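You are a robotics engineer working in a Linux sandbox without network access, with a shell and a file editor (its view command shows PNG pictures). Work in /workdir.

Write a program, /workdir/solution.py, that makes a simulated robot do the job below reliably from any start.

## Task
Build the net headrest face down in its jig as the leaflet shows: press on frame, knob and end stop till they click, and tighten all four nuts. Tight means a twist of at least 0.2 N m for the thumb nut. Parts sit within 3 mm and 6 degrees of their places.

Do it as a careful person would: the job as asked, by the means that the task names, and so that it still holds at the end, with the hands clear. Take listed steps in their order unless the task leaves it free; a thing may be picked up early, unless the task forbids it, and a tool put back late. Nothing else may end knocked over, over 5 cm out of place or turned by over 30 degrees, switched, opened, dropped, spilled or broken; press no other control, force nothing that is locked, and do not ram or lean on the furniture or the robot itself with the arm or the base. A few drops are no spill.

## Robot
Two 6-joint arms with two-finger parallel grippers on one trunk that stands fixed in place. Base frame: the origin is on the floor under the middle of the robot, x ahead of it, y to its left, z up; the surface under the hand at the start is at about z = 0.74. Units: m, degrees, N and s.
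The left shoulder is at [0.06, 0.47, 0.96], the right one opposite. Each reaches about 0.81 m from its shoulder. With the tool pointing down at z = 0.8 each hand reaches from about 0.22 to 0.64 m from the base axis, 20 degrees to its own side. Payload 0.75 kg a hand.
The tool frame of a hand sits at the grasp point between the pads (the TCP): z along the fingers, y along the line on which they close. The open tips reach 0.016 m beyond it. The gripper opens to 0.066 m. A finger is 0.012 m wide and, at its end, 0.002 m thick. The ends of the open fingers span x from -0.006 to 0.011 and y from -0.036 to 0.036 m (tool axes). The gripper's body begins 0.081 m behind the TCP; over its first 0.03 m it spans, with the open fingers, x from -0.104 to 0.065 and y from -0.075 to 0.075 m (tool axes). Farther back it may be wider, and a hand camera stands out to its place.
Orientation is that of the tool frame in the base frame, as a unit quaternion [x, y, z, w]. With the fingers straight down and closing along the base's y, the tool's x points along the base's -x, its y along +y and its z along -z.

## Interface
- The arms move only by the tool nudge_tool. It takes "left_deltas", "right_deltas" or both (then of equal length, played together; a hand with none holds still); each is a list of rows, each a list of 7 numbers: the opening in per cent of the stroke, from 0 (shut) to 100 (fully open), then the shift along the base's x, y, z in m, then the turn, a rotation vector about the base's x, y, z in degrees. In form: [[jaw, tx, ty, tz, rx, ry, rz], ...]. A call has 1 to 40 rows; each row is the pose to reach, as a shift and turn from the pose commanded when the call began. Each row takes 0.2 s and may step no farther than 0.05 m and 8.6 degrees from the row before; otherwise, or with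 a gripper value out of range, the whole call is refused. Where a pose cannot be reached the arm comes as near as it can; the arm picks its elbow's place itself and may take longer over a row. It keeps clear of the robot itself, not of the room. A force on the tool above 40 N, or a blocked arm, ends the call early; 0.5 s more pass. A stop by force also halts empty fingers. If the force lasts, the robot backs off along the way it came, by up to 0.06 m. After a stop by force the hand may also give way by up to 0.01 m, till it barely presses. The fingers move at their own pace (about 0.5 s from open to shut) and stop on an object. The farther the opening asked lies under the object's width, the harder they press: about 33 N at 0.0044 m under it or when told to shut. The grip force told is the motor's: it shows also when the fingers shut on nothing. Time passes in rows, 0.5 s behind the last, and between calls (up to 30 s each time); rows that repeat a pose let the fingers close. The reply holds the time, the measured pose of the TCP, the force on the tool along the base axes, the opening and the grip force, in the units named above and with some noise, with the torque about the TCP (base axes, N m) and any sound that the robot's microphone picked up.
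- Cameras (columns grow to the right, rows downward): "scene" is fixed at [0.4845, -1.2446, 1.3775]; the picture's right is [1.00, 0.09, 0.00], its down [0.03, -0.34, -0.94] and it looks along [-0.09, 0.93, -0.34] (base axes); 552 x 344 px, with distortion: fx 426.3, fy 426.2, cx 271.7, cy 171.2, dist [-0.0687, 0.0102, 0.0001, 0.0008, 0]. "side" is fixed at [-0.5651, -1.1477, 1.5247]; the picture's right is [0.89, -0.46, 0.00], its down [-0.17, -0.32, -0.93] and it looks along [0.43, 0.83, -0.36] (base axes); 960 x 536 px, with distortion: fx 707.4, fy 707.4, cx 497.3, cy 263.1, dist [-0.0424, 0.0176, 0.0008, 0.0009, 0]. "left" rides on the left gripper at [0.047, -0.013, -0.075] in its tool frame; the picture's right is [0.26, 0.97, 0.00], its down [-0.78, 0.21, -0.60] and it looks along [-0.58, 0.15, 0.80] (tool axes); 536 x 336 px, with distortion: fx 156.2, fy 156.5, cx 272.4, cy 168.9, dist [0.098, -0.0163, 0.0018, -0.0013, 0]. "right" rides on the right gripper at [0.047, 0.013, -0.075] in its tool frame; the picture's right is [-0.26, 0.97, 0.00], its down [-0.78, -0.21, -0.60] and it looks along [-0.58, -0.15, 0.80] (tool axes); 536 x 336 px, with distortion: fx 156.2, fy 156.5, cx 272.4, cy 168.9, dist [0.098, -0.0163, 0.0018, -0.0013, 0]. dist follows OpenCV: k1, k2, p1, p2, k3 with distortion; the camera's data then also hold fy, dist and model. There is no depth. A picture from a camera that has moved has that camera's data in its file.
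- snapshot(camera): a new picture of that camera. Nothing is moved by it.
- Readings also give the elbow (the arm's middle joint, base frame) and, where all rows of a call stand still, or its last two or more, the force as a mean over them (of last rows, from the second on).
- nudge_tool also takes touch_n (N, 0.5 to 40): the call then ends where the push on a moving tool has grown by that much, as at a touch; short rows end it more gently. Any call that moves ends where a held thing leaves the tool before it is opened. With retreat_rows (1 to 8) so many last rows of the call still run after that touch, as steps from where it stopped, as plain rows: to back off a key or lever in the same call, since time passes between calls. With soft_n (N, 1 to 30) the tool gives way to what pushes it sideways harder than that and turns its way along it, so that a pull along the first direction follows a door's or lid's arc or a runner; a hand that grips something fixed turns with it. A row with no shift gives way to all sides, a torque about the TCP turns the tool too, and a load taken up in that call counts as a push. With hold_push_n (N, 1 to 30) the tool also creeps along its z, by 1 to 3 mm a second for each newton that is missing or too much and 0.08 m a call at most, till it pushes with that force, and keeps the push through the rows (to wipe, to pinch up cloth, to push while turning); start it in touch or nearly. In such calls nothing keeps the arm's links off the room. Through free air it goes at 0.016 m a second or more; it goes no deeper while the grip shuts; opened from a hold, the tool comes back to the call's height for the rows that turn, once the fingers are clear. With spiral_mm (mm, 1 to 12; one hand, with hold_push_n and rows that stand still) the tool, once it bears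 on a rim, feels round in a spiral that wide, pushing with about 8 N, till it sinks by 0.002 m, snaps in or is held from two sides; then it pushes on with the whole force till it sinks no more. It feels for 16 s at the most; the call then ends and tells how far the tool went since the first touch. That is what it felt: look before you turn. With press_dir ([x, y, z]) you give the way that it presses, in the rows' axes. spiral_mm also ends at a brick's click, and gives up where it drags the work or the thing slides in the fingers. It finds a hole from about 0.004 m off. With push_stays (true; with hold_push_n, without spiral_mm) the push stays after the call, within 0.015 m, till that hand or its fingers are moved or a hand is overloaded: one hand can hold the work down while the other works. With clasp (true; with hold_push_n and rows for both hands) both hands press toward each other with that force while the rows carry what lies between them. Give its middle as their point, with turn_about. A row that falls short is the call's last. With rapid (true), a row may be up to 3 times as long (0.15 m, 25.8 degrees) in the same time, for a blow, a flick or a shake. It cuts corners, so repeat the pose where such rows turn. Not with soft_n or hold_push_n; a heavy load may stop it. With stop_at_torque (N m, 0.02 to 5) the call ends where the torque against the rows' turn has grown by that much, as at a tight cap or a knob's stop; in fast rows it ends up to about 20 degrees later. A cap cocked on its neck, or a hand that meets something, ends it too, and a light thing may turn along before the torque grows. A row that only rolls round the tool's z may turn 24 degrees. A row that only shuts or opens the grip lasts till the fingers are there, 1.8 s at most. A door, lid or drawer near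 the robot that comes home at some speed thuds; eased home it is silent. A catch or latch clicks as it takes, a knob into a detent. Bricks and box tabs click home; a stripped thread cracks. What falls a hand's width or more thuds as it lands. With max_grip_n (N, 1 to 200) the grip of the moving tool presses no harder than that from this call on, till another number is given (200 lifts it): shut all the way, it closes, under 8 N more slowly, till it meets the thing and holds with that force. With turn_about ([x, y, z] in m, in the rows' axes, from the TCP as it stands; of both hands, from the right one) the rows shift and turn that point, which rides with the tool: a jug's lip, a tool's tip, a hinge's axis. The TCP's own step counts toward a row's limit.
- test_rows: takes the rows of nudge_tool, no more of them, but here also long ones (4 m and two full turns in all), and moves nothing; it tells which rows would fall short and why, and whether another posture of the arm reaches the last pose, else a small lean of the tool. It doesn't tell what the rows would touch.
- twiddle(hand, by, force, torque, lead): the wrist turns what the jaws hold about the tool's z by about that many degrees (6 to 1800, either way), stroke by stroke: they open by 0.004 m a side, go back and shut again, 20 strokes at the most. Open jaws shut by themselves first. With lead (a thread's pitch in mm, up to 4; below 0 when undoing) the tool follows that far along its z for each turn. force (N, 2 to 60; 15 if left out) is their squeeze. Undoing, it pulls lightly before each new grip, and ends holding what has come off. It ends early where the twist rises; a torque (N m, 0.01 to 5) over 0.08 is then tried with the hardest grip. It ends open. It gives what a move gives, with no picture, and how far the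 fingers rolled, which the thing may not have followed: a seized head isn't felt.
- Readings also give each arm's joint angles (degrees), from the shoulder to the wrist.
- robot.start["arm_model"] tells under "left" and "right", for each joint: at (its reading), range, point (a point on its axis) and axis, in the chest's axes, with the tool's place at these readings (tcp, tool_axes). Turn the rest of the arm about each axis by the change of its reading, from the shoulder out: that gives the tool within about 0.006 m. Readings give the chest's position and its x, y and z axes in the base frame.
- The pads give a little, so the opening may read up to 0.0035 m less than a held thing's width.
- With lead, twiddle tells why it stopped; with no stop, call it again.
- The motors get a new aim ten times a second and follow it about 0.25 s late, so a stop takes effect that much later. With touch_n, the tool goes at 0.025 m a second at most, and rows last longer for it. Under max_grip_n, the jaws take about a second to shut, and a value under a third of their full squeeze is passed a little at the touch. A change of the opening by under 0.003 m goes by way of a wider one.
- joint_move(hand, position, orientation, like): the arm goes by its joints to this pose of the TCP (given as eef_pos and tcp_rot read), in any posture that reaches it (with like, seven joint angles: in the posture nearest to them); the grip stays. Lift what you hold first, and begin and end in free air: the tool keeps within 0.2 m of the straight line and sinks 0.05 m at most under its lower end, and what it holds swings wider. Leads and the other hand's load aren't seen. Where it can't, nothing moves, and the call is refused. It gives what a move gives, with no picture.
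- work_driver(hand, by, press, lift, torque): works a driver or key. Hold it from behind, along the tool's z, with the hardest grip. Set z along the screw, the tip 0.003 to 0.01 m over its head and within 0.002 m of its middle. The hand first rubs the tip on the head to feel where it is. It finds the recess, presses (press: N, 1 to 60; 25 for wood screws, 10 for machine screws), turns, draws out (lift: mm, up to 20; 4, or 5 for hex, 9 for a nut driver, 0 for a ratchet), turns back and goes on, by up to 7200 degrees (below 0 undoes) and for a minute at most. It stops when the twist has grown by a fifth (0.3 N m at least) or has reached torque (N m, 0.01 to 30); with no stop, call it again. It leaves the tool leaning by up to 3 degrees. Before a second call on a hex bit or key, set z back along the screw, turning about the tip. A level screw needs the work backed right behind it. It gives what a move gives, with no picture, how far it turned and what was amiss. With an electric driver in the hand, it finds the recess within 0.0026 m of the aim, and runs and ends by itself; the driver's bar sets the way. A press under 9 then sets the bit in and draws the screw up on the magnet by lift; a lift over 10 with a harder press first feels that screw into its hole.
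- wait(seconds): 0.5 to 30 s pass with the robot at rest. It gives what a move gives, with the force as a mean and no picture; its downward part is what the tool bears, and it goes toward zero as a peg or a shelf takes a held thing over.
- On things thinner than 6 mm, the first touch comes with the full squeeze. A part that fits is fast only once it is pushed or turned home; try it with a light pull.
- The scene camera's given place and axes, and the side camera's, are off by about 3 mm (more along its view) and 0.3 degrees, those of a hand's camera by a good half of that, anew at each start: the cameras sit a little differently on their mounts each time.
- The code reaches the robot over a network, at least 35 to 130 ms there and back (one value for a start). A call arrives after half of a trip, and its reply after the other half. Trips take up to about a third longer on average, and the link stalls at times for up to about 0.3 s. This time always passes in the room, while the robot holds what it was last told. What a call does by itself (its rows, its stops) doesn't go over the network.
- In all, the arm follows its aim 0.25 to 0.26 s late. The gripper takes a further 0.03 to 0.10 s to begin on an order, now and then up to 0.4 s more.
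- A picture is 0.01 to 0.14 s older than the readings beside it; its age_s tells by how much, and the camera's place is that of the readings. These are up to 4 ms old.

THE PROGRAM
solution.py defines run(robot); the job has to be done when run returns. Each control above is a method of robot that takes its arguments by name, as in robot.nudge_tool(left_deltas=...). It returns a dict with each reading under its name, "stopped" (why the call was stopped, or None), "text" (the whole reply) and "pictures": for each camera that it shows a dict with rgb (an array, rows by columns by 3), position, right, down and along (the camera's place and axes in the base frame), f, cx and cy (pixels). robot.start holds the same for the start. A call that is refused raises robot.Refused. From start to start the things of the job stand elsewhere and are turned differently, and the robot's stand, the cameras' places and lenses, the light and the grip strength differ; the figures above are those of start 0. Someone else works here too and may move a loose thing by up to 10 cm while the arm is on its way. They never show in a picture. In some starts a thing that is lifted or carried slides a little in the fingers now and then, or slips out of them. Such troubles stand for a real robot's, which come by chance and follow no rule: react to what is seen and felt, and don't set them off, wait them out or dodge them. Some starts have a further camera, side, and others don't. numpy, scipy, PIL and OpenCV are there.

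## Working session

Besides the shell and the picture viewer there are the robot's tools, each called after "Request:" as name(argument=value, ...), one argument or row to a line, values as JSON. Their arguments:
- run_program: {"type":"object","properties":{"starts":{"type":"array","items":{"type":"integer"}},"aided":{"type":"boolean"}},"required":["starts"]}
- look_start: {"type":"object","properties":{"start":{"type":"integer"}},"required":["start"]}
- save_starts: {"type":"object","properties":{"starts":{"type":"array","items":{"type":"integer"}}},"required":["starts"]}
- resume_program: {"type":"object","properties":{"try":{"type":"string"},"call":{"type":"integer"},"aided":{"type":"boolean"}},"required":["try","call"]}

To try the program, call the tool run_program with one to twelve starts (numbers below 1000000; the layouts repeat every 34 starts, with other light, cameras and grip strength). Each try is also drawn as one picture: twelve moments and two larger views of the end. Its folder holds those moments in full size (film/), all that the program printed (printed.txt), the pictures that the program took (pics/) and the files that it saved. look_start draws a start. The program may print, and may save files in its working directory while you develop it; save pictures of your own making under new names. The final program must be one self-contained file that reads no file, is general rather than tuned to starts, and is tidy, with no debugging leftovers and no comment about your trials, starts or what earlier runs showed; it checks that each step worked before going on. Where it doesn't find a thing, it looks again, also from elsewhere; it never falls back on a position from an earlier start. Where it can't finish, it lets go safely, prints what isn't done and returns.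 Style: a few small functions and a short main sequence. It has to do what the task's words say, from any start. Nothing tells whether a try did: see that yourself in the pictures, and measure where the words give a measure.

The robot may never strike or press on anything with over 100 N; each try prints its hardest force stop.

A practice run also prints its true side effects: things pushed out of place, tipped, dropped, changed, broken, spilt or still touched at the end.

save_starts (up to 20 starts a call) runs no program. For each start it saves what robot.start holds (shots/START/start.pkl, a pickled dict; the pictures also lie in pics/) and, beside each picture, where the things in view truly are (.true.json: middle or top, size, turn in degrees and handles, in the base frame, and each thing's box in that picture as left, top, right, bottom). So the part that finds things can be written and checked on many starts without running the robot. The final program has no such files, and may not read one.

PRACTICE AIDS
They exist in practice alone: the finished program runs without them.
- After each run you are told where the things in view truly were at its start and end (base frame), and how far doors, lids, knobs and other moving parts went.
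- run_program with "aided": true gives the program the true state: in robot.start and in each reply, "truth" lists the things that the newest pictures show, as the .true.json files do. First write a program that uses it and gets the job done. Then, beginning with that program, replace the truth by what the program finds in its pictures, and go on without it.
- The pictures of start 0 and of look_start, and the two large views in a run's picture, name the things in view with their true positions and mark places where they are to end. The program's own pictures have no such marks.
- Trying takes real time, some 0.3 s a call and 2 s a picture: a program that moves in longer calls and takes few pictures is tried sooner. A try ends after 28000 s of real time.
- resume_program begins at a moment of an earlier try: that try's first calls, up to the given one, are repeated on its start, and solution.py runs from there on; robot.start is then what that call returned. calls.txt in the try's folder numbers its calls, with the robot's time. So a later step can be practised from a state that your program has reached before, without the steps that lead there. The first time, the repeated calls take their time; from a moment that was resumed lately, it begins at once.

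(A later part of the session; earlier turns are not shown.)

```bash
cd /workdir/dev; cat src/e_arm.py src/f_plan.py
```

```text
# ---------------------------------------------------------------- arms

STROKE = 66.3
PULSE = (0.25, 0.5, 0.75, 1, 1, 1, 1, 1, 0.6, 0.3)
PARKED = np.array([0.0, -35, 125, 0, 80, 0])
LIMITS = LOWEST - [0, 0, 8, 9, 5, 2.5], HIGHEST + [0, 1.5, 9, 9, 3.5, 2.5]


class Trouble(Exception):
    """A step that didn't work."""


def told_camera(picture):
    pose = shift(*np.multiply(picture["position"], 1000))
    pose[:3, :3] = np.transpose([picture["right"], picture["down"], picture["along"]])
    return pose


def offset(start, end):
    """The shift and the turn, along fixed axes, that lead from one pose to another."""
    return np.r_[(end - start)[:3, 3], to_twist(end @ inv(start))[3:]]


def between(start, end, shares):
    way = offset(start, end)
    poses = np.array([from_twist(share * way) @ start for share in shares])
    poses[:, :3, 3] = start[:3, 3] + np.outer(shares, way[:3])
    return poses


def steps_to(start, end, length, angle=8.0):
    way = offset(start, end)
    count = 1 + int(max(np.linalg.norm(way[:3]) / length, np.linalg.norm(way[3:]) / angle))
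    return between(start, end, np.arange(1, count + 1) / count)


class Arm:
    """An arm whose commands lead its soft joints by their sag and friction."""

    SAG = np.array([(0.015, -0.09, -0.145, 0.01, -0.035, 0), (0, -0.125, -0.07, -0.1, -0.23, 0)])
    FRICTION = np.array([(0.135, 0.17, 0.415, 0.14, 0.185, 0.095), (0, 0.075, -0.01, 0, -0.05, 0)])
    GIVE = np.array([0.9, 0.23, 0.25, 0.7, 1.2, 5])

    def __init__(self, robot, hand, calibration):
        self.robot, self.hand, self.calibration = robot, hand, calibration
        self.held, self.grip, self.jaws, self.trim = None, None, STROKE, np.zeros(6)
        self.anchor, self.clicks = None, 0
        self.read(robot.start)
        camera, tool = told_camera(self.picture()), links(hand, self.joints)[-1]
        self.camera_shift = shift(*(tool @ MOUNTS[hand] - camera)[:3, 3])
        self.camera_seat = inv(self.camera_shift @ camera) @ tool
        self.take_aim()

    def read(self, reply):
        joints = np.delete(reply[f"{self.hand}_joint angles"], 2) * SENSES[self.hand]
        told = shift(*np.multiply(reply[f"{self.hand}_eef_pos"], 1000))
        told[:3, :3] = Rotation.from_quat(reply[f"{self.hand}_tcp_rot"]).as_matrix()
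        poses = links(self.hand, joints)
        slopes = turn_slopes(poses, AXES, poses[-1])
        self.set_joints(joints + np.linalg.solve(slopes.T @ slopes + np.eye(6),
                                                 slopes.T @ to_twist(inv(poses[-1]) @ told)))
        self.opening, self.reply = 1000 * reply[f"{self.hand}_width"], reply
        self.clicks += reply["text"].count("snap") - reply["text"].count("pop")

    def call(self, control, **arguments):
        try:
            self.read(control(**arguments))
        except self.robot.Refused as refusal:
            raise Trouble(f"a move of the {self.hand} arm was refused ({refusal})") from None

    def set_joints(self, joints):
        self.joints = joints
        if self.held:
            self.held.pose = self.tool() @ inv(self.grip)

    def tool(self):
        return self.calibration.tool(self.hand, self.joints)

    def picture(self):
        return self.robot.snapshot(camera=self.hand)["pictures"][self.hand]

    def view(self):
        picture = self.picture()
        self.set_joints(joints_for(self.hand, self.camera_shift @ told_camera(picture) @ self.camera_seat))
        view = View(picture, self.tool() @ self.calibration.mount(self.hand))
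        for points, side in itertools.product((FINGER, KNUCKLE), BOTH):
            view.free[view.region(apply(self.tool(), (points + [0, self.opening / 2, 0]) * [1, side, 1]))] = 0
        return view

    def command(self, joints, sense):
        """The pose to ask for so that the joints, turning in the given senses, come to these angles."""
        torques = weight_torques(links(self.hand, joints))
        lead = self.SAG[0] + self.SAG[1] * torques + sense * (self.FRICTION[0] + self.FRICTION[1] * abs(torques))
        joints = joints + lead + self.trim
        return links(self.hand, joints.clip(*LIMITS))[-1]

    def take_aim(self):
        """Makes the commanded pose a known one, without going anywhere."""
        self.aim = self.command(self.joints, 0)
        self.call(self.robot.joint_move, hand=self.hand, like=self.reply[f"{self.hand}_joint angles"],
                  position=(self.aim[:3, 3] / 1000).tolist(),
                  orientation=Rotation.from_matrix(self.aim[:3, :3]).as_quat().tolist())

    def send(self, aims, **options):
        aims = np.vstack([steps_to(a, b, 49, 8.5) for a, b in zip([self.aim, *aims], aims)])
        for first in range(0, len(aims), 40):
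            rows = [[min(100 * self.jaws / STROKE, 100), *offset(self.aim, aim) / [1000, 1000, 1000, 1, 1, 1]]
                    for aim in aims[first:first + 40]]
            self.call(self.robot.nudge_tool, **{f"{self.hand}_deltas": np.array(rows).tolist()}, **options)
            self.aim = aims[first + len(rows) - 1]
            if self.reply["stopped"] or "out of reach" in self.reply["text"]:
                why = self.reply["stopped"]
                self.take_aim()
                if why and "torque grew" in why:
                    return False
                raise Trouble(f"the {self.hand} arm was held up ({why})")
        return True

    def follow(self, path, learn=False, **options):
        """Runs through joint postures, easing in to the last; learn trims later commands by what it is missed by."""
        sense, aims = np.zeros(6), [self.aim]
        for before, joints in zip([self.joints, *path], path):
            sense = (sense + (joints - before) / 0.06).clip(-1, 1)
            aims.append(self.command(joints, sense))
        arrived = self.send([*aims[1:-1], *between(*aims[-2:], (0.55, 0.87, 1, 1))], **options)
        if arrived and learn:
            self.trim += 0.4 * (path[-1] - self.joints).clip(-1.5, 1.5)
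        return arrived

    def glide(self, *tools, step=12.0, swing=7.6, learn=False, short=0.3, push=0.0, **options):
        """Moves the tool along straight lines, by step or swing in each row, unless a joint would fall short by much.

        At the end it bears straight down for a moment with about push newtons.
        """
        poses = np.vstack([steps_to(a, b, step, swing) for a, b in zip([self.tool(), *tools], tools)])
        path = np.array([self.calibration.joints(self.hand, pose) for pose in poses])
        if np.abs(path - path.clip(*LIMITS)).max() > short:
            raise Trouble(f"the {self.hand} arm doesn't reach")
        if push:
            poses = links(self.hand, path[-1])
            torques = -push * np.degrees(turn_slopes(poses, AXES, shift(*poses[-1, :3, 3]))[2]) / 1000
            path = [*path, *path[-1] + np.outer(PULSE, self.GIVE * torques)]
        return self.follow(path, learn, **options)

    def lift(self, height):
        self.glide(shift(z=height) @ self.tool(), step=10, short=90)

    def set_jaws(self, opening):
        self.jaws = opening
        self.send([self.command(self.joints, 0)] * 3)


# ---------------------------------------------------------------- planning

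TILTS, ROLLS = np.arange(-56, 57, 8.0), (-14, -8, 0, 8, 14)
SPARES = ((20, 0), (11, 0.7), (6, 15))
DETOUR = 4.0
SWING, NUT_JAWS, THREAD = 7.5, 37.0, 5.7
FOLDING = np.array([0, -1, 1.2, 0, -0.2, 0])


def clearance(poses, balls, bodies, enough=10.0):
    """For each pose of the balls, their least distance from the bodies and the table, up to enough."""
    centres = apply(poses, balls[:, :3])
    radii = np.broadcast_to(balls[:, 3], centres.shape[:-1])
    gaps = np.minimum(centres[..., 2] - radii, enough)
    corners = list(itertools.product(*zip(centres.reshape(-1, 3).min(0), centres.reshape(-1, 3).max(0))))
    for shape, pose in bodies:
        box, margin = apply(inv(pose), corners), radii.max() + enough
        if (box.min(0) < shape.high + margin).all() and (box.max(0) > shape.low - margin).all():
            local = apply(inv(pose), centres)
            near = np.maximum(shape.low - local, local - shape.high).max(-1) - radii < gaps
            gaps[near] = np.minimum(gaps[near], shape.distance(local[near]) - radii[near])
    return gaps.min(-1)


def padded_gripper(opening, padding=5.0):
    """The gripper's balls, with more room to spare the farther they are from the fingertips."""
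    balls = gripper_balls(opening)
    balls[:, 3] += padding * (16 - balls[:, 2]).clip(0, 100) / 100
    return balls


def grip_pose(x, y, z, top, yaw, width, roll):
    """The tool's poses on a part for all the tilts, with the lowest corner of the fingertips at the height z."""
    opening = width * np.cos(np.radians(roll)) + (top - z) * np.sin(np.radians(abs(roll)))
    lean = turn("x", roll) @ turn("y", 180 - TILTS) @ inv(shift(*PAD))
    tips = apply(lean, TIPS - [0, np.sign(roll) * opening / 2, 0])
    aside = -np.sign(roll) * width / 2 - tips[..., 1].mean(-1)
    return shift(x, y) @ turn("z", yaw) @ shift(0, aside, z - tips[..., 2].min(-1)) @ lean, opening


@functools.cache
def grips_of(kind):
    """The tool poses, openings and costs of all the ways to hold a kind of part."""
    poses, openings, costs = [], [], []
    flips, rolls = (0,) if 180 in kind.twins else HALF_TURN, (0,) if kind.twins == ROUND else ROLLS
    for (x, y, z, top, yaw, width, cost), flip, roll in itertools.product(kind.grips, flips, rolls):
        if top - z - width * np.tan(np.radians(abs(roll))) > 2:
            grips, opening = grip_pose(x, y, z, top, yaw + flip, width, roll)
            fits = clearance(shift(z=100) @ grips, padded_gripper(opening + 12), [(kind.shape, shift(z=100))]) > 0
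            leaning = ((TILTS - kind.lean) / 30) ** 2 + (TILTS.clip(16) / 16 - 1) ** 2 / 2 + abs(roll) / 2
            poses += list(grips[fits])
            openings += [opening] * fits.sum()
            costs += list(cost + leaning[fits])
    return np.array(poses), np.array(openings), np.array(costs)


@functools.cache
def all_grips_of(kind):
    """The same with grips from all other sides too, for a part that has fallen over."""
    poses, openings, costs = map(list, grips_of(kind))
    length = kind.size * (kind.size == kind.size.max()) * (kind.size > 60)
    closings = [np.eye(4), ACROSS] + [turn("z", 90)] * (kind.twins != ROUND)
    for closing, angle, flip, back, share in itertools.product(
            closings, range(0, 360, 15), (0,) if 180 in kind.twins else HALF_TURN, (-2, 2.5, 5.5),
            (-0.3, 0, 0.3) if length.any() else (0,)):
        pose = (shift(*kind.middle + share * length) @ closing @ turn("y", angle) @ turn("z", flip)
                @ inv(shift(*PAD) @ shift(z=back)))
        x, y, z = (apply(inv(pose), kind.shape.skin[0]) - TIPS.mean(0)).T
        y = y[(z < -0.5) & (np.abs(x) < 7.5 - 0.3 * z)]
        if len(y) > 9 and np.ptp(y) < 48:
            pose = pose @ shift(y=(y.max() + y.min()) / 2)
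            if clearance(shift(z=300) @ pose, padded_gripper(np.ptp(y) + 12), [(kind.shape, shift(z=300))]) > 0:
                poses.append(pose)
                openings.append(int(np.ptp(y)))
                costs.append(1 + ((back + 2) / 5) ** 2 + 8 * abs(share))
    return np.array(poses), np.array(openings), np.array(costs)


def reach_costs(cell, hand, tools):
    room = np.minimum(*(cell.calibration.room(hand, shift(z=z) @ tools) for z in (-3, 30)))
    return np.where(room > 0, (tilt_of(-tools) / 60) ** 4 + 1.5 * (1 - room / 15).clip(0) ** 2 + 10 * (1 - room / 6).clip(0) ** 2, np.inf)


def grip_costs(cell, hand, kind, ways, pose, bodies, spare, lowest=0.0):
    """For each twin and grip, what it costs to come down on a part at pose with jaws that are wider by spare."""
    grips, widths, _ = ways(kind)
    tools = (pose @ turn("z", kind.twins))[:, None] @ grips
    costs = reach_costs(cell, hand, tools)
    for width in set(widths):
        some = np.isfinite(costs) & (widths == width)
        if some.any():
            gap = clearance(shift(z=[lowest, lowest + 12, 32]) @ tools[some][:, None],
                            padded_gripper(min(width + spare, STROKE), 5 * (spare > SPARES[-1][0])), bodies, 4).min(-1)
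            costs[some] += np.where(gap > 0, 1.5 * (1 - gap / 4) ** 2, np.inf)
    return costs


class Plan:
    """A way for one hand to take a part from one pose to another."""

    def __init__(self, cell, hand, part, start, goal, sunk=0.0):
        kind, ways = part.kind, all_grips_of if part.fallen() else grips_of
        (grips, widths, costs), bodies = ways(kind), cell.obstacles(part)
        take = np.array([grip_costs(cell, hand, kind, ways, start, bodies, spare) + extra
                         for spare, extra in SPARES[:2 + part.fallen()]])
        put = grip_costs(cell, hand, kind, ways, goal, bodies, 6.5, sunk)
        self.take_costs, self.put_costs = costs + take.min((0, 1)), costs + put.min(0)
        k = np.argmin(self.take_costs + put.min(0))
        spare, twin = np.unravel_index(take[..., k].argmin(), take.shape[:2])
        self.hand, self.part, self.cost = hand, part, self.take_costs[k] + put[:, k].min()
        self.grips = turn("z", kind.twins)[:, None] @ grips
        self.grip, self.width, self.opening = grips[k], widths[k], min(widths[k] + SPARES[spare][0], STROKE)
        self.start = start @ turn("z", kind.twins[twin])
        self.goal = goal @ turn("z", kind.twins[put[:, k].argmin()])


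def cheapest(plans):
    return min(plans, key=lambda plan: plan.cost)


def plan_carry(cell, *what):
    return cheapest(Plan(cell, hand, *what) for hand in SHOULDERS)


def table_spots(kind, rest):
    """Some poses in which a kind of part could rest on the table, and the points that it would cover there."""
    x, y, yaw = np.random.default_rng(0).uniform((-280, -480, 0), (90, 480, 360), (4000, 3)).T
    spots = shift(x, y) @ turn("z", yaw) @ rest
    covered = apply(spots, kind.balls[:, :3])[..., :2]
    on_table = ((covered > (-291, -570)) & (covered < (290, 570))).all((1, 2))
    return spots[on_table], covered[on_table]


def table_gaps(x, y, shape, pose):
    """How far the points of a grid on the table are from a body."""
    return shape.distance(apply(inv(pose), [level_grid(x, y, z) for z in (3, 25)])).min(0)


def room_beside(covered, shape, pose):
    """For each set of points on the table, their least distance from a body."""
    gaps = table_gaps(np.arange(-300, 300, 5), np.arange(-600, 600, 5), shape, pose)
    return values_at(gaps.T, (covered + [300, 600]) / 5).min(1)


def free_spots(cell, part, rest, reserved=()):
    """Poses in which a part could rest clear of everything, and what their lack of room costs."""
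    spots, covered = table_spots(part.kind, rest)
    room = np.min([room_beside(covered, *body) for body in [*cell.obstacles(part), *reserved]], axis=0)
    return spots[room > 12], (1 - room[room > 12] / 35).clip(0) * 2 + (-230 - spots[room > 12, 0, 3]).clip(0) / 40


def spot_costs(cell, plans, spots, costs):
    """Roughly what it costs to have a part on each spot in a hand, given each plan's costs of its grips."""
    options = []
    for plan, own in zip(plans, costs):
        own = np.broadcast_to(own, plan.grips.shape[:2]).ravel()
        some = np.argsort(own)[:16 + 2 * len(plan.grips)]
        tools = spots[:, None] @ plan.grips.reshape(-1, 4, 4)[some]
        total = reach_costs(cell, plan.hand, tools) + own[some]
        tools, total = tools[range(len(spots)), total.argmin(1)], total.min(1)
        if (reached := np.isfinite(total)).any():
            total[reached] += 5 * (clearance(tools[reached], padded_gripper(30), cell.obstacles(plan.part), 1) < -1)
        options.append(total)
    return np.min(options, axis=0)


def stopover_costs(cell, plans, spots):
    """Roughly what it costs to lay a part on each spot and to take it on from there."""
    return (spot_costs(cell, plans, spots, [plan.take_costs for plan in plans]) / 3
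            + spot_costs(cell, plans, spots, [plan.put_costs for plan in plans]))


def plan_stopover(cell, part, seat, limit=np.inf, reserved=()):
    """A carry to the free spot from which the part is best taken to its seat, if that costs less than limit."""
    plans, best = [Plan(cell, hand, part, part.pose, seat.place(), seat.sunk) for hand in SHOULDERS], None
    spots, cramped = free_spots(cell, part, part.kind.rest, reserved)
    guesses = stopover_costs(cell, plans, spots) + cramped
    for k in np.argsort(guesses)[:8]:
        if guesses[k] + 0.5 < limit:
            first = plan_carry(cell, part, part.pose, spots[k])
            cost = max(first.cost / 3, first.cost - 6) + plan_carry(cell, part, spots[k], seat.place(), seat.sunk).cost + cramped[k]
            if cost < limit:
                best, limit = first, cost
    return best


def plan_removal(cell, part, *reserved):
    """A carry to a spot where a part can wait for its turn."""
    return plan_stopover(cell, part, seat_of(part.kind), reserved=[(OVERHANG, np.eye(4)), *reserved])


def shut_in(cell, seat):
    """The loose parts that could hardly be taken any more once a seat is filled."""
    def cost(part, bodies):
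        return min((grips_of(part.kind)[2] + grip_costs(cell, hand, part.kind, grips_of, part.pose, bodies, 16)).min()
                   for hand in SHOULDERS)

    fixed, added = cell.obstacles(*cell.loose()), (seat.kind.room, seat.place())
    return [part for part in cell.loose() if part.kind is not seat.kind and part.distance(*added) < 170
            and (part.distance(*added) < 8 or cost(part, [*fixed, added]) > cost(part, fixed) + DETOUR)]


def plan_room(cell, part, spot, needed):
    """A carry that takes away the nearest of the other parts within the needed distance of this one at a spot."""
    gaps = {other: other.distance(part.kind.shape, spot) for other in cell.loose() if other is not part}
    moves = (plan_removal(cell, other, (part.kind.shape, spot))
             for other in sorted(gaps, key=gaps.get) if gaps[other] < needed)
    return next(filter(None, moves), None)


def plan_clearing(cell, part, plans):
    """A carry that makes room to grip a part, or else at a spot where it could change hands."""
    if np.isinf([plan.take_costs for plan in plans]).all():
        return plan_room(cell, part, part.pose, 120)
    spots, covered = table_spots(part.kind, part.kind.rest)
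    free = np.min([room_beside(covered, *body) for body in cell.obstacles(*cell.loose())], axis=0) > 15
    crowd = sum(room_beside(covered[free], *other.body()) < 20 for other in cell.loose() if other is not part)
    return plan_room(cell, part, spots[free][np.argmin(stopover_costs(cell, plans, spots[free]) + DETOUR * crowd)], 20)


def plan_righting(cell, part):
    """A carry that lays a fallen part in the open, right way up or else so that the next carry can turn it further."""
    plans, onward = [Plan(cell, hand, part, part.pose, part.pose) for hand in SHOULDERS], 0
    for rests in filter(None, part.kind.rests):
        options, leans = [(np.inf, None)], []
        for rest in rests:
            tools = rest @ plans[0].grips
            lean = np.where(clearance(tools, padded_gripper(30), []) > 0, (tilt_of(-tools) / 60) ** 4, np.inf)
            spots, guesses = free_spots(cell, part, rest, [(OVERHANG, np.eye(4))])
            guesses += spot_costs(cell, plans, spots, [plan.take_costs + lean for plan in plans])
            guesses += spot_costs(cell, plans, spots, [onward + lean] * 2)
            for k in np.argsort(guesses)[:min(4, np.isfinite(guesses).sum())]:
                there = [Plan(cell, hand, part, part.pose, spots[k]) for hand in SHOULDERS]
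                cost = cheapest(there).cost + min((plan.put_costs + onward).min() for plan in there)
                options.append((cost + guesses[k] + apply(rest, part.kind.middle)[2] / 4, cheapest(there)))
            leans.append(lean.min(0))
        if plan := min(options, key=lambda option: option[0])[1]:
            return plan
        onward = np.min(leans, axis=0)
    return None


def plan_laying(cell, arm):
    """A spot nearby where the hand can lay its part down, the way it holds it."""
    part = arm.held
    rests = [rest @ turn("z", twin) for rests in part.kind.rests for rest in rests for twin in part.kind.twins]
    spots, costs = free_spots(cell, part, max(rests, key=lambda rest: rest[2, :3] @ part.pose[2, :3]))
    costs += reach_costs(cell, arm.hand, spots @ arm.grip) + np.linalg.norm((spots - part.pose)[:, :2, 3], axis=1) / 150
    some = np.argsort(costs)[:200]
    gaps = clearance(spots[some] @ arm.grip, padded_gripper(arm.opening + 10), cell.obstacles(part))
    return spots[some[np.argmin(costs[some] - gaps)]]


def plan_next(cell, seat, detours_left):
    """The next carry toward filling a seat, and whether it is the last."""
    for part in filter(Part.fallen, cell.loose()):
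        if plan := plan_righting(cell, part) or plan_room(cell, part, part.pose, 60):
            return plan, False
    for part in shut_in(cell, seat) if detours_left else ():
        if plan := plan_removal(cell, part):
            return plan, False
    plans = {part: [Plan(cell, hand, part, part.pose, seat.place(), seat.sunk) for hand in SHOULDERS]
             for part in cell.loose(seat.kind)}
    direct = cheapest(sum(plans.values(), []))
    limit = direct.cost - DETOUR
    best = min(plan.put_costs.min() for plan in plans[direct.part])
    if detours_left and limit > best:
        detours = [plan_stopover(cell, part, seat, limit) for part in plans]
        if limit > best + 2 * DETOUR and not any(detours):
            detours = [plan_clearing(cell, direct.part, plans[direct.part])]
        if any(detours):
            return cheapest(filter(None, detours)), False
    if np.isinf(limit):
        raise Trouble(f"no hand gets a grip on the {seat.kind.name}")
    return direct, True


def plan_strokes(cell, nut, place):
    """The hand, and the tool's poses, for a long clockwise stroke round a nut's axis."""
    grips, _, costs = grips_of(NUT)
    tools, options = (place @ turn("z", -np.arange(0, 360, SWING)))[:, None] @ grips, []
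    gaps = clearance(tools, padded_gripper(NUT_JAWS), cell.obstacles(nut), 4)
    for hand in SHOULDERS:
        worst = cost = costs + 2 * reach_costs(cell, hand, tools) + np.where(gaps > 1, (1 - gaps / 4) ** 2, np.inf)
        for steps in range(1, 25):
            worst = np.maximum(worst, np.roll(cost, -steps, 0))
            first, k = np.unravel_index(worst.argmin(), worst.shape)
            options.append((worst[first, k] + 60 / steps, hand, np.roll(tools[:, k], -first, 0)[:steps + 1]))
    return min(options, key=lambda option: option[0])[1:]


def skim(tools, balls, bodies, margin, lifts):
    """Raises the lifts of a row of tool poses till the balls pass over the bodies, on gentle slopes."""
    low = np.ones(len(tools), bool)
    for _ in range(32):
        if low.any():
            low[low] = clearance(shift(z=lifts[low]) @ tools[low], balls, bodies, margin) < margin - 0.1
            lifts = lifts + 6 * low
    heights, way = tools[:, 2, 3] + lifts, np.arange(len(tools))
    return (heights - 25 * (np.abs(way - way[:, None]) - 1).clip(0)).max(1) - tools[:, 2, 3]


def plan_path(cell, arm, goal):
    """Joint postures that lead the arm to the goal posture with room to spare, carrying what it holds low."""
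    calibration, hand, bodies = cell.calibration, arm.hand, cell.obstacles(arm.held)
    balls, margin, options = padded_gripper(max(arm.opening, arm.jaws)), 24, []
    if arm.held:
        points = apply(inv(arm.grip), arm.held.kind.balls[:, :3])
        balls, margin = np.vstack([balls, np.c_[points, 1 + 0.12 * np.linalg.norm(points - PAD, axis=1)]]), 14
    for fold in (0, 12, 25, 40):
        turned = np.abs(goal - arm.joints)
        shares = np.linspace(0, 1, 3 + int(max(turned[:3].max() / 3.5, turned.max() / 8, fold / 3)))[:, None]
        swing = arm.joints + shares * (goal - arm.joints) + np.sin(np.pi * shares) * fold * FOLDING
        tools, lifts = np.array([calibration.tool(hand, joints) for joints in swing]), np.zeros(len(swing))
        if arm.held:
            lifts[1:-1] = margin - clearance(tools[1:-1], balls, [], np.inf)
        tools = np.array([tools[0], *shift(z=skim(tools, balls, bodies, margin, lifts)) @ tools, tools[-1]])
        poses = np.vstack([steps_to(a, b, 40, 12) for a, b in zip(tools, tools[1:])])
        path = [calibration.joints(hand, pose).clip(*LIMITS) for pose in poses]
        gap = clearance(np.array([calibration.tool(hand, joints) for joints in path[:-1]]), balls, bodies).min()
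        options.append((gap - fold / 20, path))
        if gap > 9:
            break
    return max(options, key=lambda option: option[0])[1]
```

```bash
cd /workdir/dev; cat src/g_cell.py src/h_survey.py
```

```text
# ---------------------------------------------------------------- the work cell

class Part:
    def __init__(self, kind, pose):
        self.kind, self.pose = kind, pose
        self.seat, self.fitter, self.clicked, self.turned = None, None, False, 0.0

    def body(self):
        return self.kind.shape, self.pose

    def middle(self):
        return apply(self.pose, self.kind.middle)

    def fallen(self):
        """Whether the part lies otherwise than flat and right way up on the table."""
        return not np.allclose(self.pose[2], self.kind.rest[2], atol=1e-3)

    def distance(self, shape, pose):
        return shape.distance(apply(inv(pose) @ self.pose, self.kind.balls[:, :3])).min()


class Cell:
    """The arms and what is known of the jig and the parts."""

    def __init__(self, robot):
        self.calibration, self.parts = Calibration(), []
        self.jig, self.leaflet = Part(JIG, np.eye(4)), shift(150)
        self.lost, self.dropped = [], []
        self.arms = {hand: Arm(robot, hand, self.calibration) for hand in SHOULDERS}

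    def bodies(self, *without):
        return [part.body() for part in (self.jig, *self.parts) if part not in without]

    def loose(self, kind=None):
        return [part for part in self.parts if not part.seat and kind in (None, part.kind)]

    def forget(self, part, dropped=False):
        """Notes that a part has to be looked for; one that was dropped may lie any way up."""
        self.parts.remove(part)
        self.lost.append(part)
        self.dropped += [part.kind] * dropped

    def missing(self):
        return [kind for kind in KINDS if sum(part.kind is kind for part in self.parts) < kind.count]

    def fitted(self, kind):
        return next(part for part in (self.jig, *self.parts) if part.kind is kind)

    def seated(self, seat):
        return next((part for part in self.parts if part.seat is seat), None)

    def obstacles(self, *without):
        parts = [(part.kind.room, part.pose) for part in (self.jig, *self.parts) if part not in without]
        return parts + [(LEAFLET, self.leaflet), (STAND, inv(self.calibration.jig()))]

    def park(self, arm):
        if np.abs(arm.joints - PARKED).max() > 5:
            arm.follow(plan_path(self, arm, PARKED))

    def travel(self, arm, tool):
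        """Brings the tool down to a pose from above, with the other arm out of the way."""
        for other in self.arms.values():
            if other is not arm:
                self.park(other)
        above, there = (self.calibration.joints(arm.hand, shift(z=z) @ tool).clip(LOWEST, HIGHEST) for z in (10, 0))
        arm.follow(plan_path(self, arm, above) + [there], learn=True)

    def look(self, arm, view=None):
        """Takes a picture, and improves the calibration by what it shows of the jig."""
        view, doubt = view or arm.view(), self.calibration.doubt(arm.hand, arm.joints)
        reach = int(np.clip(3 + 8 * np.sqrt(np.trace(doubt[3:, 3:])), 4, 30))
        move, share, information = fit([view], self.jig.body(), view.pose,
                                       2 * doubt + np.diag([1, 1, 1, 0.1, 0.1, 0.1]), self.bodies(self.jig), reach)
        if share > 0.55:
            self.calibration.learn(arm.hand, arm.joints, inv(move) @ view.pose, information)
            view.pose = arm.tool() @ self.calibration.mount(arm.hand)
            arm.set_joints(arm.joints)
        return view

    def locate(self, views, part, doubt, pivot=None, reach=8):
        """Where the pictures show a part, and the share of its outline that they show there."""
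        pivot = shift(*part.middle()) if pivot is None else pivot
        move, share, _ = fit(views, part.body(), pivot, doubt, self.bodies(part), reach)
        return move @ part.pose, share


# ---------------------------------------------------------------- finding things

GRAIN = 2.0
ASIDES = (0, 0), (-60, 50), (-60, -50)
TABLE_AXES = np.arange(-310, 230, GRAIN), np.arange(-610, 610, GRAIN)
OFF_TABLE = level_grid(np.array([-2000, -305]), np.arange(-900, 901, 50)).reshape(-1, 3)


def correlate(image, template):
    return cv2.filter2D(image.astype(np.float32), -1, template.astype(np.float32), borderType=cv2.BORDER_CONSTANT)


def spot_jig(view):
    """How well a patch of wood on the blue table matches the jig, and where it is."""
    steps = np.arange(-600, 601, 5.0)
    grid = level_grid(steps, steps, 9.0)
    pixels = view.project(grid)
    red, _, blue = np.moveaxis(view.colours(pixels), -1, 0)
    warmth = view.shows(pixels) * ((red - blue) / (red + blue + 20) * 10).clip(-1, 1)
    gap = JIG.shape.distance(grid[70:-70, 70:-70])
    ring = (gap > 0) & (gap < 30)
    scores = correlate(warmth, (gap < 0) / (gap < 0).sum() - ring / ring.sum())
    return scores.max(), grid.reshape(-1, 3)[scores.argmax(), :2]


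def tones_of(colours):
    """Lightness, warmth and redness of colours that are given as shares of the table's."""
    return np.log(colours + 0.01) @ np.float32([(1 / 3, 1, 1), (1 / 3, 0, -2), (1 / 3, -1, 1)])


def top_view(views, grid):
    """The tones at the points of a grid, and how well each is seen."""
    total, weights = 0, 1e-6
    for view in views:
        rays, pixels = view.pose[:3, 3] - grid, view.project(grid)
        weight = view.shows(pixels) * unit(rays)[..., 2] ** 6 * 270 ** 2 / (rays ** 2).sum(-1)
        total, weights = total + view.colours(pixels) / view.table_colour * weight[..., None], weights + weight
    return tones_of((total + 1e-6) / weights[..., None]), weights


def likeness(tones, ranges):
    low, high = np.transpose(ranges)
    return (0.5 + np.minimum(tones - low, high - tones) / [0.2, 0.07, 0.15]).min(-1).clip(0, 1)


@functools.cache
def footprint(kind):
    """A template that is positive on the part, seen from above, and negative round it."""
    steps = np.arange(0, np.linalg.norm(kind.shape.high[:2] - kind.middle[:2]) + 12, GRAIN)
    steps = np.r_[-steps[:0:-1], steps]
    covered = np.any([kind.shape.distance(level_grid(steps + kind.middle[0], steps + kind.middle[1], z)) < 0
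                      for z in np.arange(2, kind.shape.high[2], 5)], axis=0)
    gap = GRAIN * cv2.distanceTransform(np.uint8(~covered), cv2.DIST_L2, 5)
    ring = (gap / 2 - 1.5).clip(0, 1) * (gap < 9)
    return covered / covered.sum() - ring / ring.sum()


def matches(views, kind, vacant):
    """The poses in which the vacant part of the table best shows a kind's colour and footprint."""
    grid, template = level_grid(*TABLE_AXES, kind.look.height), footprint(kind)
    like = likeness(top_view(views, grid)[0], kind.look.tones) * vacant
    yaws, middle = np.arange(0, 360 / len(kind.twins), min(20, 900 / len(template))), (len(template) // 2,) * 2
    scores = np.array([correlate(like, cv2.warpAffine(template, cv2.getRotationMatrix2D(middle, yaw, 1), None))
                       for yaw in yaws])
    best = scores.max(0)
    for _ in range(kind.count + 3):
        i, j = np.unravel_index(best.argmax(), best.shape)
        if best[i, j] > 0.3:
            place = shift(*grid[i, j, :2]) @ turn("z", yaws[scores[:, i, j].argmax()])
            yield from place @ turn("z", (0,) if kind.twins == ROUND else (0, 180 / len(kind.twins))) @ kind.rest
        cv2.circle(best, (int(j), int(i)), len(template) // 3 + 3, 0, -1)


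def levelled(kind, like, pose):
    """The pose nearest to the given one that a part comes to when it is slid on the level from like."""
    turned = pose @ inv(like)
    turned = turn("z", np.degrees(np.arctan2(turned[1, 0] - turned[0, 1], turned[0, 0] + turned[1, 1]))) @ like
    return shift(*(apply(pose, kind.middle) - apply(turned, kind.middle))[:2]) @ turned


def best_views(cell, views, part):
    """Up to three pictures that show most of a part, from near by and from above; the best comes last."""
    points, worth = apply(part.pose, part.kind.balls[:, :3]), {}
    for view in views:
        ray = view.pose[:3, 3] - part.middle()
        worth[view] = view.sees(points, cell.bodies(part)).mean() ** 2 * ray[2] / (ray @ ray)
    return [view for view in sorted(views, key=worth.get)[-3:] if worth[view] >= 0.55 * max(worth.values())]


def contrast(view, part):
    """How much more a part's colour shows on it than round it."""
    look, (points, normals) = part.kind.look, part.kind.shape.skin
    points, normals = apply(part.pose, points), normals @ part.pose[:3, :3].T
    pixels = view.project(points)
    facing = (unit(view.pose[:3, 3] - points) * normals).sum(1).clip(0) * (normals[:, 2] + 0.1).clip(0) * view.shows(pixels)
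    ring = view.silhouette(*part.body(), 9) & ~view.silhouette(*part.body(), 3) & (view.free > 0)
    inside, outside = (likeness(tones_of(colours / view.table_colour), look.tones)
                       for colours in (values_at(view.rgb, pixels), view.rgb[ring]))
    return np.average(inside, weights=facing + 1e-9) - outside.sum() / (len(outside) + 1)


def ends_right(view, part):
    """Zero where the light marks that tell a part's ends apart show at the right end, and less where they don't."""
    if not len(part.kind.look.marks):
        return 0
    tones, weights = top_view([view], apply(part.pose @ turn("z", HALF_TURN), part.kind.look.marks))
    return np.average(tones[0, :, 0] - tones[1, :, 0], weights=weights.min(0)).clip(-0.2, 0.2) - 0.2


def examine(cell, views, part):
    """Improves a flat part's pose from the pictures that show it best; returns how well they show it, up to 2."""
    views, scores, doubt = best_views(cell, views, part), [], min(part.kind.size.max() / 10, 8)
    pose, _ = cell.locate(views, part, [doubt, doubt, 0.3, 0.2, 0.2, 6], reach=int(2 * doubt))
    part.pose = levelled(part.kind, part.pose, pose)
    for view in views:
        pose, share = cell.locate([view], part, [2, 2, 0.3, 0.2, 0.2, 3], reach=5)
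        scores.append(share + contrast(view, Part(part.kind, pose)) + ends_right(view, Part(part.kind, pose)))
        if share > 0.4:
            part.pose = levelled(part.kind, part.pose, pose)
    return np.mean(scores)


def recognise(cell, views, sure):
    """Adds the missing parts that the pictures show lying flat with a score above sure; returns the doubtful ones."""
    def fits_in(part):
        return part.kind in cell.missing() and all(
            min(other.distance(*part.body()), part.distance(*other.body())) > -1 for other in cell.parts)

    vacant = np.min([table_gaps(*TABLE_AXES, *body) for body in cell.obstacles()], axis=0) > 3
    found = [Part(kind, pose) for kind in cell.missing() for pose in matches(views, kind, vacant)]
    scores = {part: examine(cell, views, part) for part in found}
    ranking = sorted(scores, key=scores.get, reverse=True)
    for part in ranking:
        if scores[part] > sure and fits_in(part) and part.kind not in cell.dropped:
            note('found', part.kind.name, scores[part], part.pose[:2, 3], yaw_of(part.pose))
            cell.parts.append(part)
    return [part for part in ranking if scores[part] > 0.6 and part.kind in cell.missing()]


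class Evidence:
    """The colours and edges in a picture that speak for a kind of part, with those of the known things left out."""

    def __init__(self, cell, view, kind):
        self.view, self.kind, bodies = view, kind, cell.bodies()
        like = likeness(tones_of(view.rgb / view.table_colour), kind.look.tones).astype(np.float32)
        pieces = [apply(pose, piece[:, :3]) for shape, pose in [*bodies, (LEAFLET, cell.leaflet)]
                  for piece in shape.pieces if len(piece)]
        unclaimed = view.free > 0
        for piece in sorted([*pieces, OFF_TABLE], key=lambda piece: -piece[:, 2].max()):
            region = view.region(piece, 3) & unclaimed
            unclaimed &= ~region
            if like[region].sum() > 0.3 * region.sum():
                like[region] = like[region].clip(0, 0.48)
        like[view.free == 0] = 0.35
        self.colour = cv2.GaussianBlur(like, (5, 5), 1) - 0.5
        known = [view.outline(*body, bodies)[:, :6] for body in bodies if view.shows(view.project(body[1][:3, 3]))]
        self.edges = self.edge_maps(np.vstack([np.zeros((0, 6)), *known]))

    def headings(self, points, directions):
        """The pixels of edge samples, and which of eight directions they run in."""
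        pixels = self.view.project(points)
        along = self.view.project(points + directions) - pixels
        return pixels, np.rint(np.arctan2(along[..., 1], along[..., 0]) * 8 / np.pi).astype(int) % 8

    def edge_maps(self, known):
        """For each of the eight directions, how far each pixel is from an edge that runs that way and isn't known."""
        image, maps = np.log(cv2.GaussianBlur(self.view.rgb, (5, 5), 0.9) + 15), []
        dx, dy = (np.int16(100 * cv2.Sobel(image, -1, *order)) for order in ((1, 0), (0, 1)))
        found = (cv2.Canny(dx, dy, 14, 28, L2gradient=True) > 0) & (self.view.free > 0)
        heading = np.angle(np.square(dy - 1j * dx).sum(2))
        pixels, headings = self.headings(known[:, :3], known[:, 3:])
        for k in range(8):
            empty = np.uint8(~found | (np.cos(heading - k * np.pi / 4) < 0.77))
            for x, y in np.rint(pixels[(headings - k + 1) % 8 < 3]).astype(int).tolist():
                cv2.circle(empty, (x, y), 2, 1, -1)
            clutter = cv2.blur(np.float32(1 - empty), (15, 15))
            maps.append(cv2.distanceTransform(empty, cv2.DIST_L2, 3) + 30 * (clutter - 0.15).clip(0))
        return np.hstack(maps)

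    def rate(self, poses, blur):
        """How well a part in each pose would cover the colours and lie on the edges."""
        eyes, shape = apply(inv(poses), self.view.pose[None, :3, 3]), self.kind.shape
        points, normals = (skin[:50] for skin in shape.skin)
        facing = (unit(eyes - points) * normals).sum(2).clip(0) * (poses[:, 2, :3] @ normals.T + 0.3).clip(0)
        covered = (facing * values_at(self.colour, self.view.project(apply(poses, points)))).mean(1)
        rays = unit(eyes - shape.rims[:, :3])
        first, second = (rays * shape.rims[:, 6:9]).sum(2), (rays * shape.rims[:, 9:12]).sum(2)
        which, rim = np.nonzero(first * second < 0)
        points, directions = np.einsum("nij,nkj->kni", poses[which, :3, :3], shape.rims[rim, :6].reshape(-1, 2, 3))
        pixels, headings = self.headings(points + poses[which, :3, 3], directions)
        pixels[:, 0] = pixels[:, 0].clip(0, self.colour.shape[1] - 1) + self.colour.shape[1] * headings
        near = np.exp(-values_at(self.edges, pixels) / blur)
        return 4 * covered + np.bincount(which, near, len(poses)) / (np.bincount(which, None, len(poses)) + 5)


def height_map(cell):
    """The height of the known things over a grid on the table, pins and studs left out."""
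    grid = level_grid(*TABLE_AXES)
    heights = np.zeros(grid.shape[:2], np.float32)
    for shape, pose in cell.bodies():
        corners = apply(pose, shape.edges[:, :3])
        over = ((grid > corners.min(0)) & (grid < corners.max(0)))[..., :2].all(2)
        for z in np.arange(corners[:, 2].min() + 1.5, corners[:, 2].max(), 2):
            inside = shape.distance(apply(inv(pose), grid[over] + [0, 0, z])) < 0
            heights[over] = np.maximum(heights[over], inside * (z + 1))
    return cv2.morphologyEx(heights, cv2.MORPH_OPEN, np.ones((5, 5)))


def tumble(cell, views, lost, radius):
    """Poses near a lost part's, any way up, in which it would best explain the pictures; the best come first."""
    def dropped(poses):
        points = apply(poses, [*kind.shape.rims[:, :3], *kind.shape.skin[0][:40]])
        below = values_at(heights.T, (points[..., :2] - [axis[0] for axis in TABLE_AXES]) / GRAIN)
        return shift(z=(below - points[..., 2]).max(1)) @ poses

    def shaken(poses, length, angle):
        turns, middles = shift(np.zeros(len(poses))), apply(poses, kind.middle[None])[:, 0].T
        spins = random.normal(size=(len(poses), 3)) * (random.random((len(poses), 3)) < 0.5)
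        turns[:, :3, :3] = Rotation.from_rotvec(angle * spins, degrees=True).as_matrix()
        return dropped(shift(*middles + length * random.normal(size=middles.shape)) @ turns @ shift(*-middles) @ poses)

    kind, heights, random = lost.kind, height_map(cell), np.random.default_rng(0)
    pictures = [Evidence(cell, view, kind) for view in views]
    rests = np.array([kind.rest] * 3 + [rest for rests in kind.rests for rest in rests])
    spots = lost.middle()[:2, None] + random.uniform(-radius, radius, (2, 9000)) * np.linspace(0.3, 1, 9000)
    poses = shift(*spots) @ turn("z", random.uniform(0, 360, 9000)) @ random.choice(rests, 9000)
    poses = np.vstack([shaken(poses, 0, 8), shaken(np.array([lost.pose] * 3000), radius / 8, 18)])
    for count, steps, blur in ((600, 12, 7), (200, 20, 4), (80, 25, 2.5)):
        scores = sum(picture.rate(poses, blur) for picture in pictures)
        poses, scores = poses[np.argsort(-scores)[:count]], -np.sort(-scores)[:count]
        for _ in range(steps):
            moved = shaken(poses, 0.7 * blur, 25 * blur / kind.size.max() ** 0.5)
            tried = sum(picture.rate(moved, blur) for picture in pictures)
            poses, scores = np.where((tried > scores)[:, None, None], moved, poses), np.maximum(tried, scores)
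    return poses[np.argsort(-scores)]


def settle(cell, views, kind, pose):
    """The part that the pictures show near a pose, and how well they show it, up to 2."""
    part = Part(kind, pose)
    for doubt, reach in ((2.5, 8), (1.0, 4)):
        part.pose, share = cell.locate(views, part, np.repeat([doubt, doubt * 20 / kind.size.max() ** 0.5], 3), reach=reach)
    points = np.pad([*kind.shape.edges[::3, :3], *kind.shape.skin[0][:200]], ((0, 0), (0, 1)))
    afloat = abs(clearance(part.pose, points, cell.bodies(), 30))
    return part, share + np.mean([contrast(view, part) for view in views]) - 0.04 * max(afloat - 1.5, 0)


def plausibility(cell, views, part):
    """What speaks for or against the way up that a part lies: its tell-tale edges, and that large parts seldom flip."""
    kind, found, length = part.kind, 0, 8
    for view in views if kind.tell else ():
        face = apply(part.pose, kind.tell.edges[:, :3].mean(0))
        outward = part.pose[:3, 2] * np.sign(kind.tell.low[2] - kind.middle[2])
        rows = view.outline(kind.tell, part.pose, cell.bodies())
        if len(rows) > 3 and unit(view.pose[:3, 3] - face) @ outward > 0.3:
            edges = Edges(view, rows, 3)
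            found += edges.weight @ (edges.match(np.zeros(len(rows)), 1)[0].clip(0, 1) - 0.3)
            length += edges.weight.sum()
    return (0.03 + kind.size.max() / 2000) * (part.pose[2, 2] - 1) + 0.25 * np.tanh(6 * found / length)


def find_fallen(cell, views, lost, radius):
    """The part, and its score, that the pictures best show within radius of a lost one."""
    kind, poses = lost.kind, [lost.pose]
    for pose in tumble(cell, views, lost, radius):
        if len(poses) < 8 and np.abs(apply(np.array(poses) - pose, kind.balls[:, :3])).max((1, 2)).min() > 8:
            poses.append(pose)
    best, _ = max((settle(cell, views, kind, pose) for pose in poses), key=lambda found: found[1])
    found = [settle(cell, views, kind, best.pose @ flip) for flip in kind.lookalikes()]
    note('fallen', kind.name, *[f"{tilt_of(p.pose):.0f}:{s:.2f}{plausibility(cell, views, p):+.2f}" for p, s in found], best.middle())
    return max(found, key=lambda found: found[1] + plausibility(cell, views, found[0]))


def find_leaflet(views, otherwise):
    """The pose of the leaflet's lower edge: the line beyond the jig where the table's blue gives way to paper."""
    poses = (shift(*np.mgrid[110:215:3, -45:46:15])[..., None, :, :] @ turn("z", range(-14, 15, 2))).reshape(-1, 4, 4)
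    before, beyond = (likeness(top_view(views, apply(poses, [(x, y, 0) for y in range(-200, 201, 20)]))[0], PALE)
                      for x in (-5, 5))
    note('leaflet', (beyond - before).mean(1).max(), to_twist(poses[(beyond - before).mean(1).argmax()]))
    steps = (beyond - before).mean(1)
    return poses[steps.argmax()] if steps.max() > 0.3 else otherwise


def viewpoints(cell, hand, target, distances):
    """Free tool poses from which the camera sees a point above its fingers."""
    sights = apply(MOUNTS[hand], np.outer(distances, unit(np.array([0, -0.55, 1]))))
    leans = turn("z", np.arange(0, 360, 20))[:, None] @ turn("y", np.arange(130, 231, 12.5))
    tools = (shift(*target) @ leans[:, :, None] @ shift(*-sights.T)).reshape(-1, 4, 4)
    tools = tools[cell.calibration.room(hand, tools) > 5]
    if len(tools):
        tools = tools[clearance(tools, padded_gripper(4), cell.obstacles(), 50) > 49]
    return tools


def look_at(cell, target, distance=270, aside=(0, 0)):
    """A picture of a point, taken from about aside of straight above it."""
    options, target = [], np.r_[target, 0][:3]
    for hand, arm in cell.arms.items():
        for tool in viewpoints(cell, hand, target, distance + np.array([0, 25, 50, 90, 140, 220])):
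            away = (tool @ MOUNTS[hand])[:3, 3] - target - [*aside, distance]
            swing = np.abs(joints_for(hand, cell.calibration.jig() @ tool) - arm.joints).max()
            options.append((np.linalg.norm(away) + swing / 3, arm, tool))
    if not options:
        raise Trouble("a place can't be looked at")
    _, arm, tool = min(options, key=lambda option: option[0])
    arm.jaws = 4
    cell.travel(arm, tool)
    return cell.look(arm)


def find_jig(cell):
    for waist in (None, 35, 55, 15):
        sightings = []
        for arm in cell.arms.values():
            if waist:
                arm.follow(plan_path(cell, arm, PARKED + [waist * SENSES[arm.hand][0], 10, -20, 0, -10, 0]))
            sightings.append(spot_jig(arm.view()))
        score, place = max(sightings, key=lambda sighting: sighting[0])
        note('jig', sightings)
        if score > 0.85:
            return cell.calibration.move_jig(place)
    raise Trouble("the jig isn't to be seen")


def calibrate(cell, arm):
    """Looks at the jig from the poses that tell most about the arm's errors."""
    calibration, hand = cell.calibration, arm.hand

    def worth(tool):
        joints = calibration.joints(hand, tool)
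        far = np.linalg.norm((tool @ MOUNTS[hand])[:3, 3] - [-60, 0, 200 if seen else 290])
        doubt = np.log(np.linalg.det(calibration.doubt(hand, joints))) if seen else 0
        return doubt - np.abs(joints - arm.joints).max() / 80 - (far / 110) ** 2

    seen, arm.jaws = 0, 4
    for target in itertools.islice(itertools.cycle(((-70, 0), (-60, 70), (-60, -70))), 16):
        cell.travel(arm, max(viewpoints(cell, hand, target, (220, 290, 370) if seen else (290, 370)), key=worth))
        view = arm.view()
        if not seen:
            view.pose = shift(*-spot_jig(view)[1]) @ view.pose
        cell.look(arm, view)
        seen = sum(sighting[0] == hand for sighting in calibration.sightings)
        if seen >= 7:
            return
    raise Trouble(f"the {hand} camera doesn't make out the jig")


def survey(cell, aside):
    """Pictures of the whole table."""
    targets = ((-210, 70), (-200, 250), (-190, 440), (40, 440), (60, 240), (100, 60))
    views = [look_at(cell, (x, y * j), aside=aside) for j in BOTH for x, y in targets]
    grid = level_grid(np.arange(-270, 131, 20), np.arange(-520, 521, 20))
    for aside in ASIDES:
        seen = top_view(views, grid)[1] + (JIG.shape.distance(grid) < 5)
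        if seen.min() < 0.1:
            views.append(look_at(cell, grid.reshape(-1, 3)[seen.argmin(), :2], aside=aside))
    cell.leaflet = find_leaflet(views, cell.leaflet)
    return views


def look_round(cell, place, distance):
    """Pictures of a place from three sides."""
    return [look_at(cell, place, distance, distance * aside) for aside in np.array([(-0.2, -0.7), (-0.7, 0), (-0.1, 0.7)])]


def scrutinise(cell, lost):
    """Looks round a lost part's place, and then closely at what shows there, for a part that may lie any way up."""
    kind = lost.kind
    part, score = find_fallen(cell, look_round(cell, lost.middle() * [1, 1, 0.3], 240), lost, 160)
    if score > 0.6:
        views = look_round(cell, part.middle(), 115 + kind.size.max() / 3)
        part, score = find_fallen(cell, views, part, 30)
    if score > 0.95:
        flat = Part(kind, levelled(kind, kind.rest, part.pose))
        if np.abs(apply(flat.pose - part.pose, kind.balls[:, :3])).max() < 3.5:
            part = flat
            examine(cell, views, part)
        note('found fallen', kind.name, score, part.middle(), tilt_of(part.pose))
        cell.parts.append(part)


def identify(cell, views):
    """Adds the missing parts that the pictures show, after a closer look at those that they leave in doubt."""
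    recognise(cell, views, 1.35)
    tried = []
    for part in recognise(cell, views, 1.35):
        alike = [other for other in tried if other.kind is part.kind]
        if part.kind in cell.missing() and len(alike) <= part.kind.count and all(
                np.linalg.norm(other.middle() - part.middle()) > 20 for other in alike):
            tried.append(part)
            if part.kind in cell.dropped:
                scrutinise(cell, part)
            else:
                distance = 150 + part.kind.size.max() / 2
                recognise(cell, [look_at(cell, part.middle(), distance, (0, 30 * j)) for j in BOTH], 1.2)


def find_missing(cell):
    """Looks for lost parts where they were last seen, then for all missing ones over the whole table."""
    while cell.lost:
        lost = cell.lost.pop()
        if lost.kind in cell.missing() and lost.kind not in cell.dropped:
            identify(cell, [look_at(cell, lost.middle() + [0, 60 * j, 0]) for j in BOTH])
        if lost.kind in cell.missing():
            scrutinise(cell, lost)
    for aside in ASIDES:
        if cell.missing():
            identify(cell, survey(cell, aside))
        cell.dropped = cell.missing()
    if cell.missing():
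        raise Trouble(f"the {cell.missing()[0].name} isn't to be seen")
```

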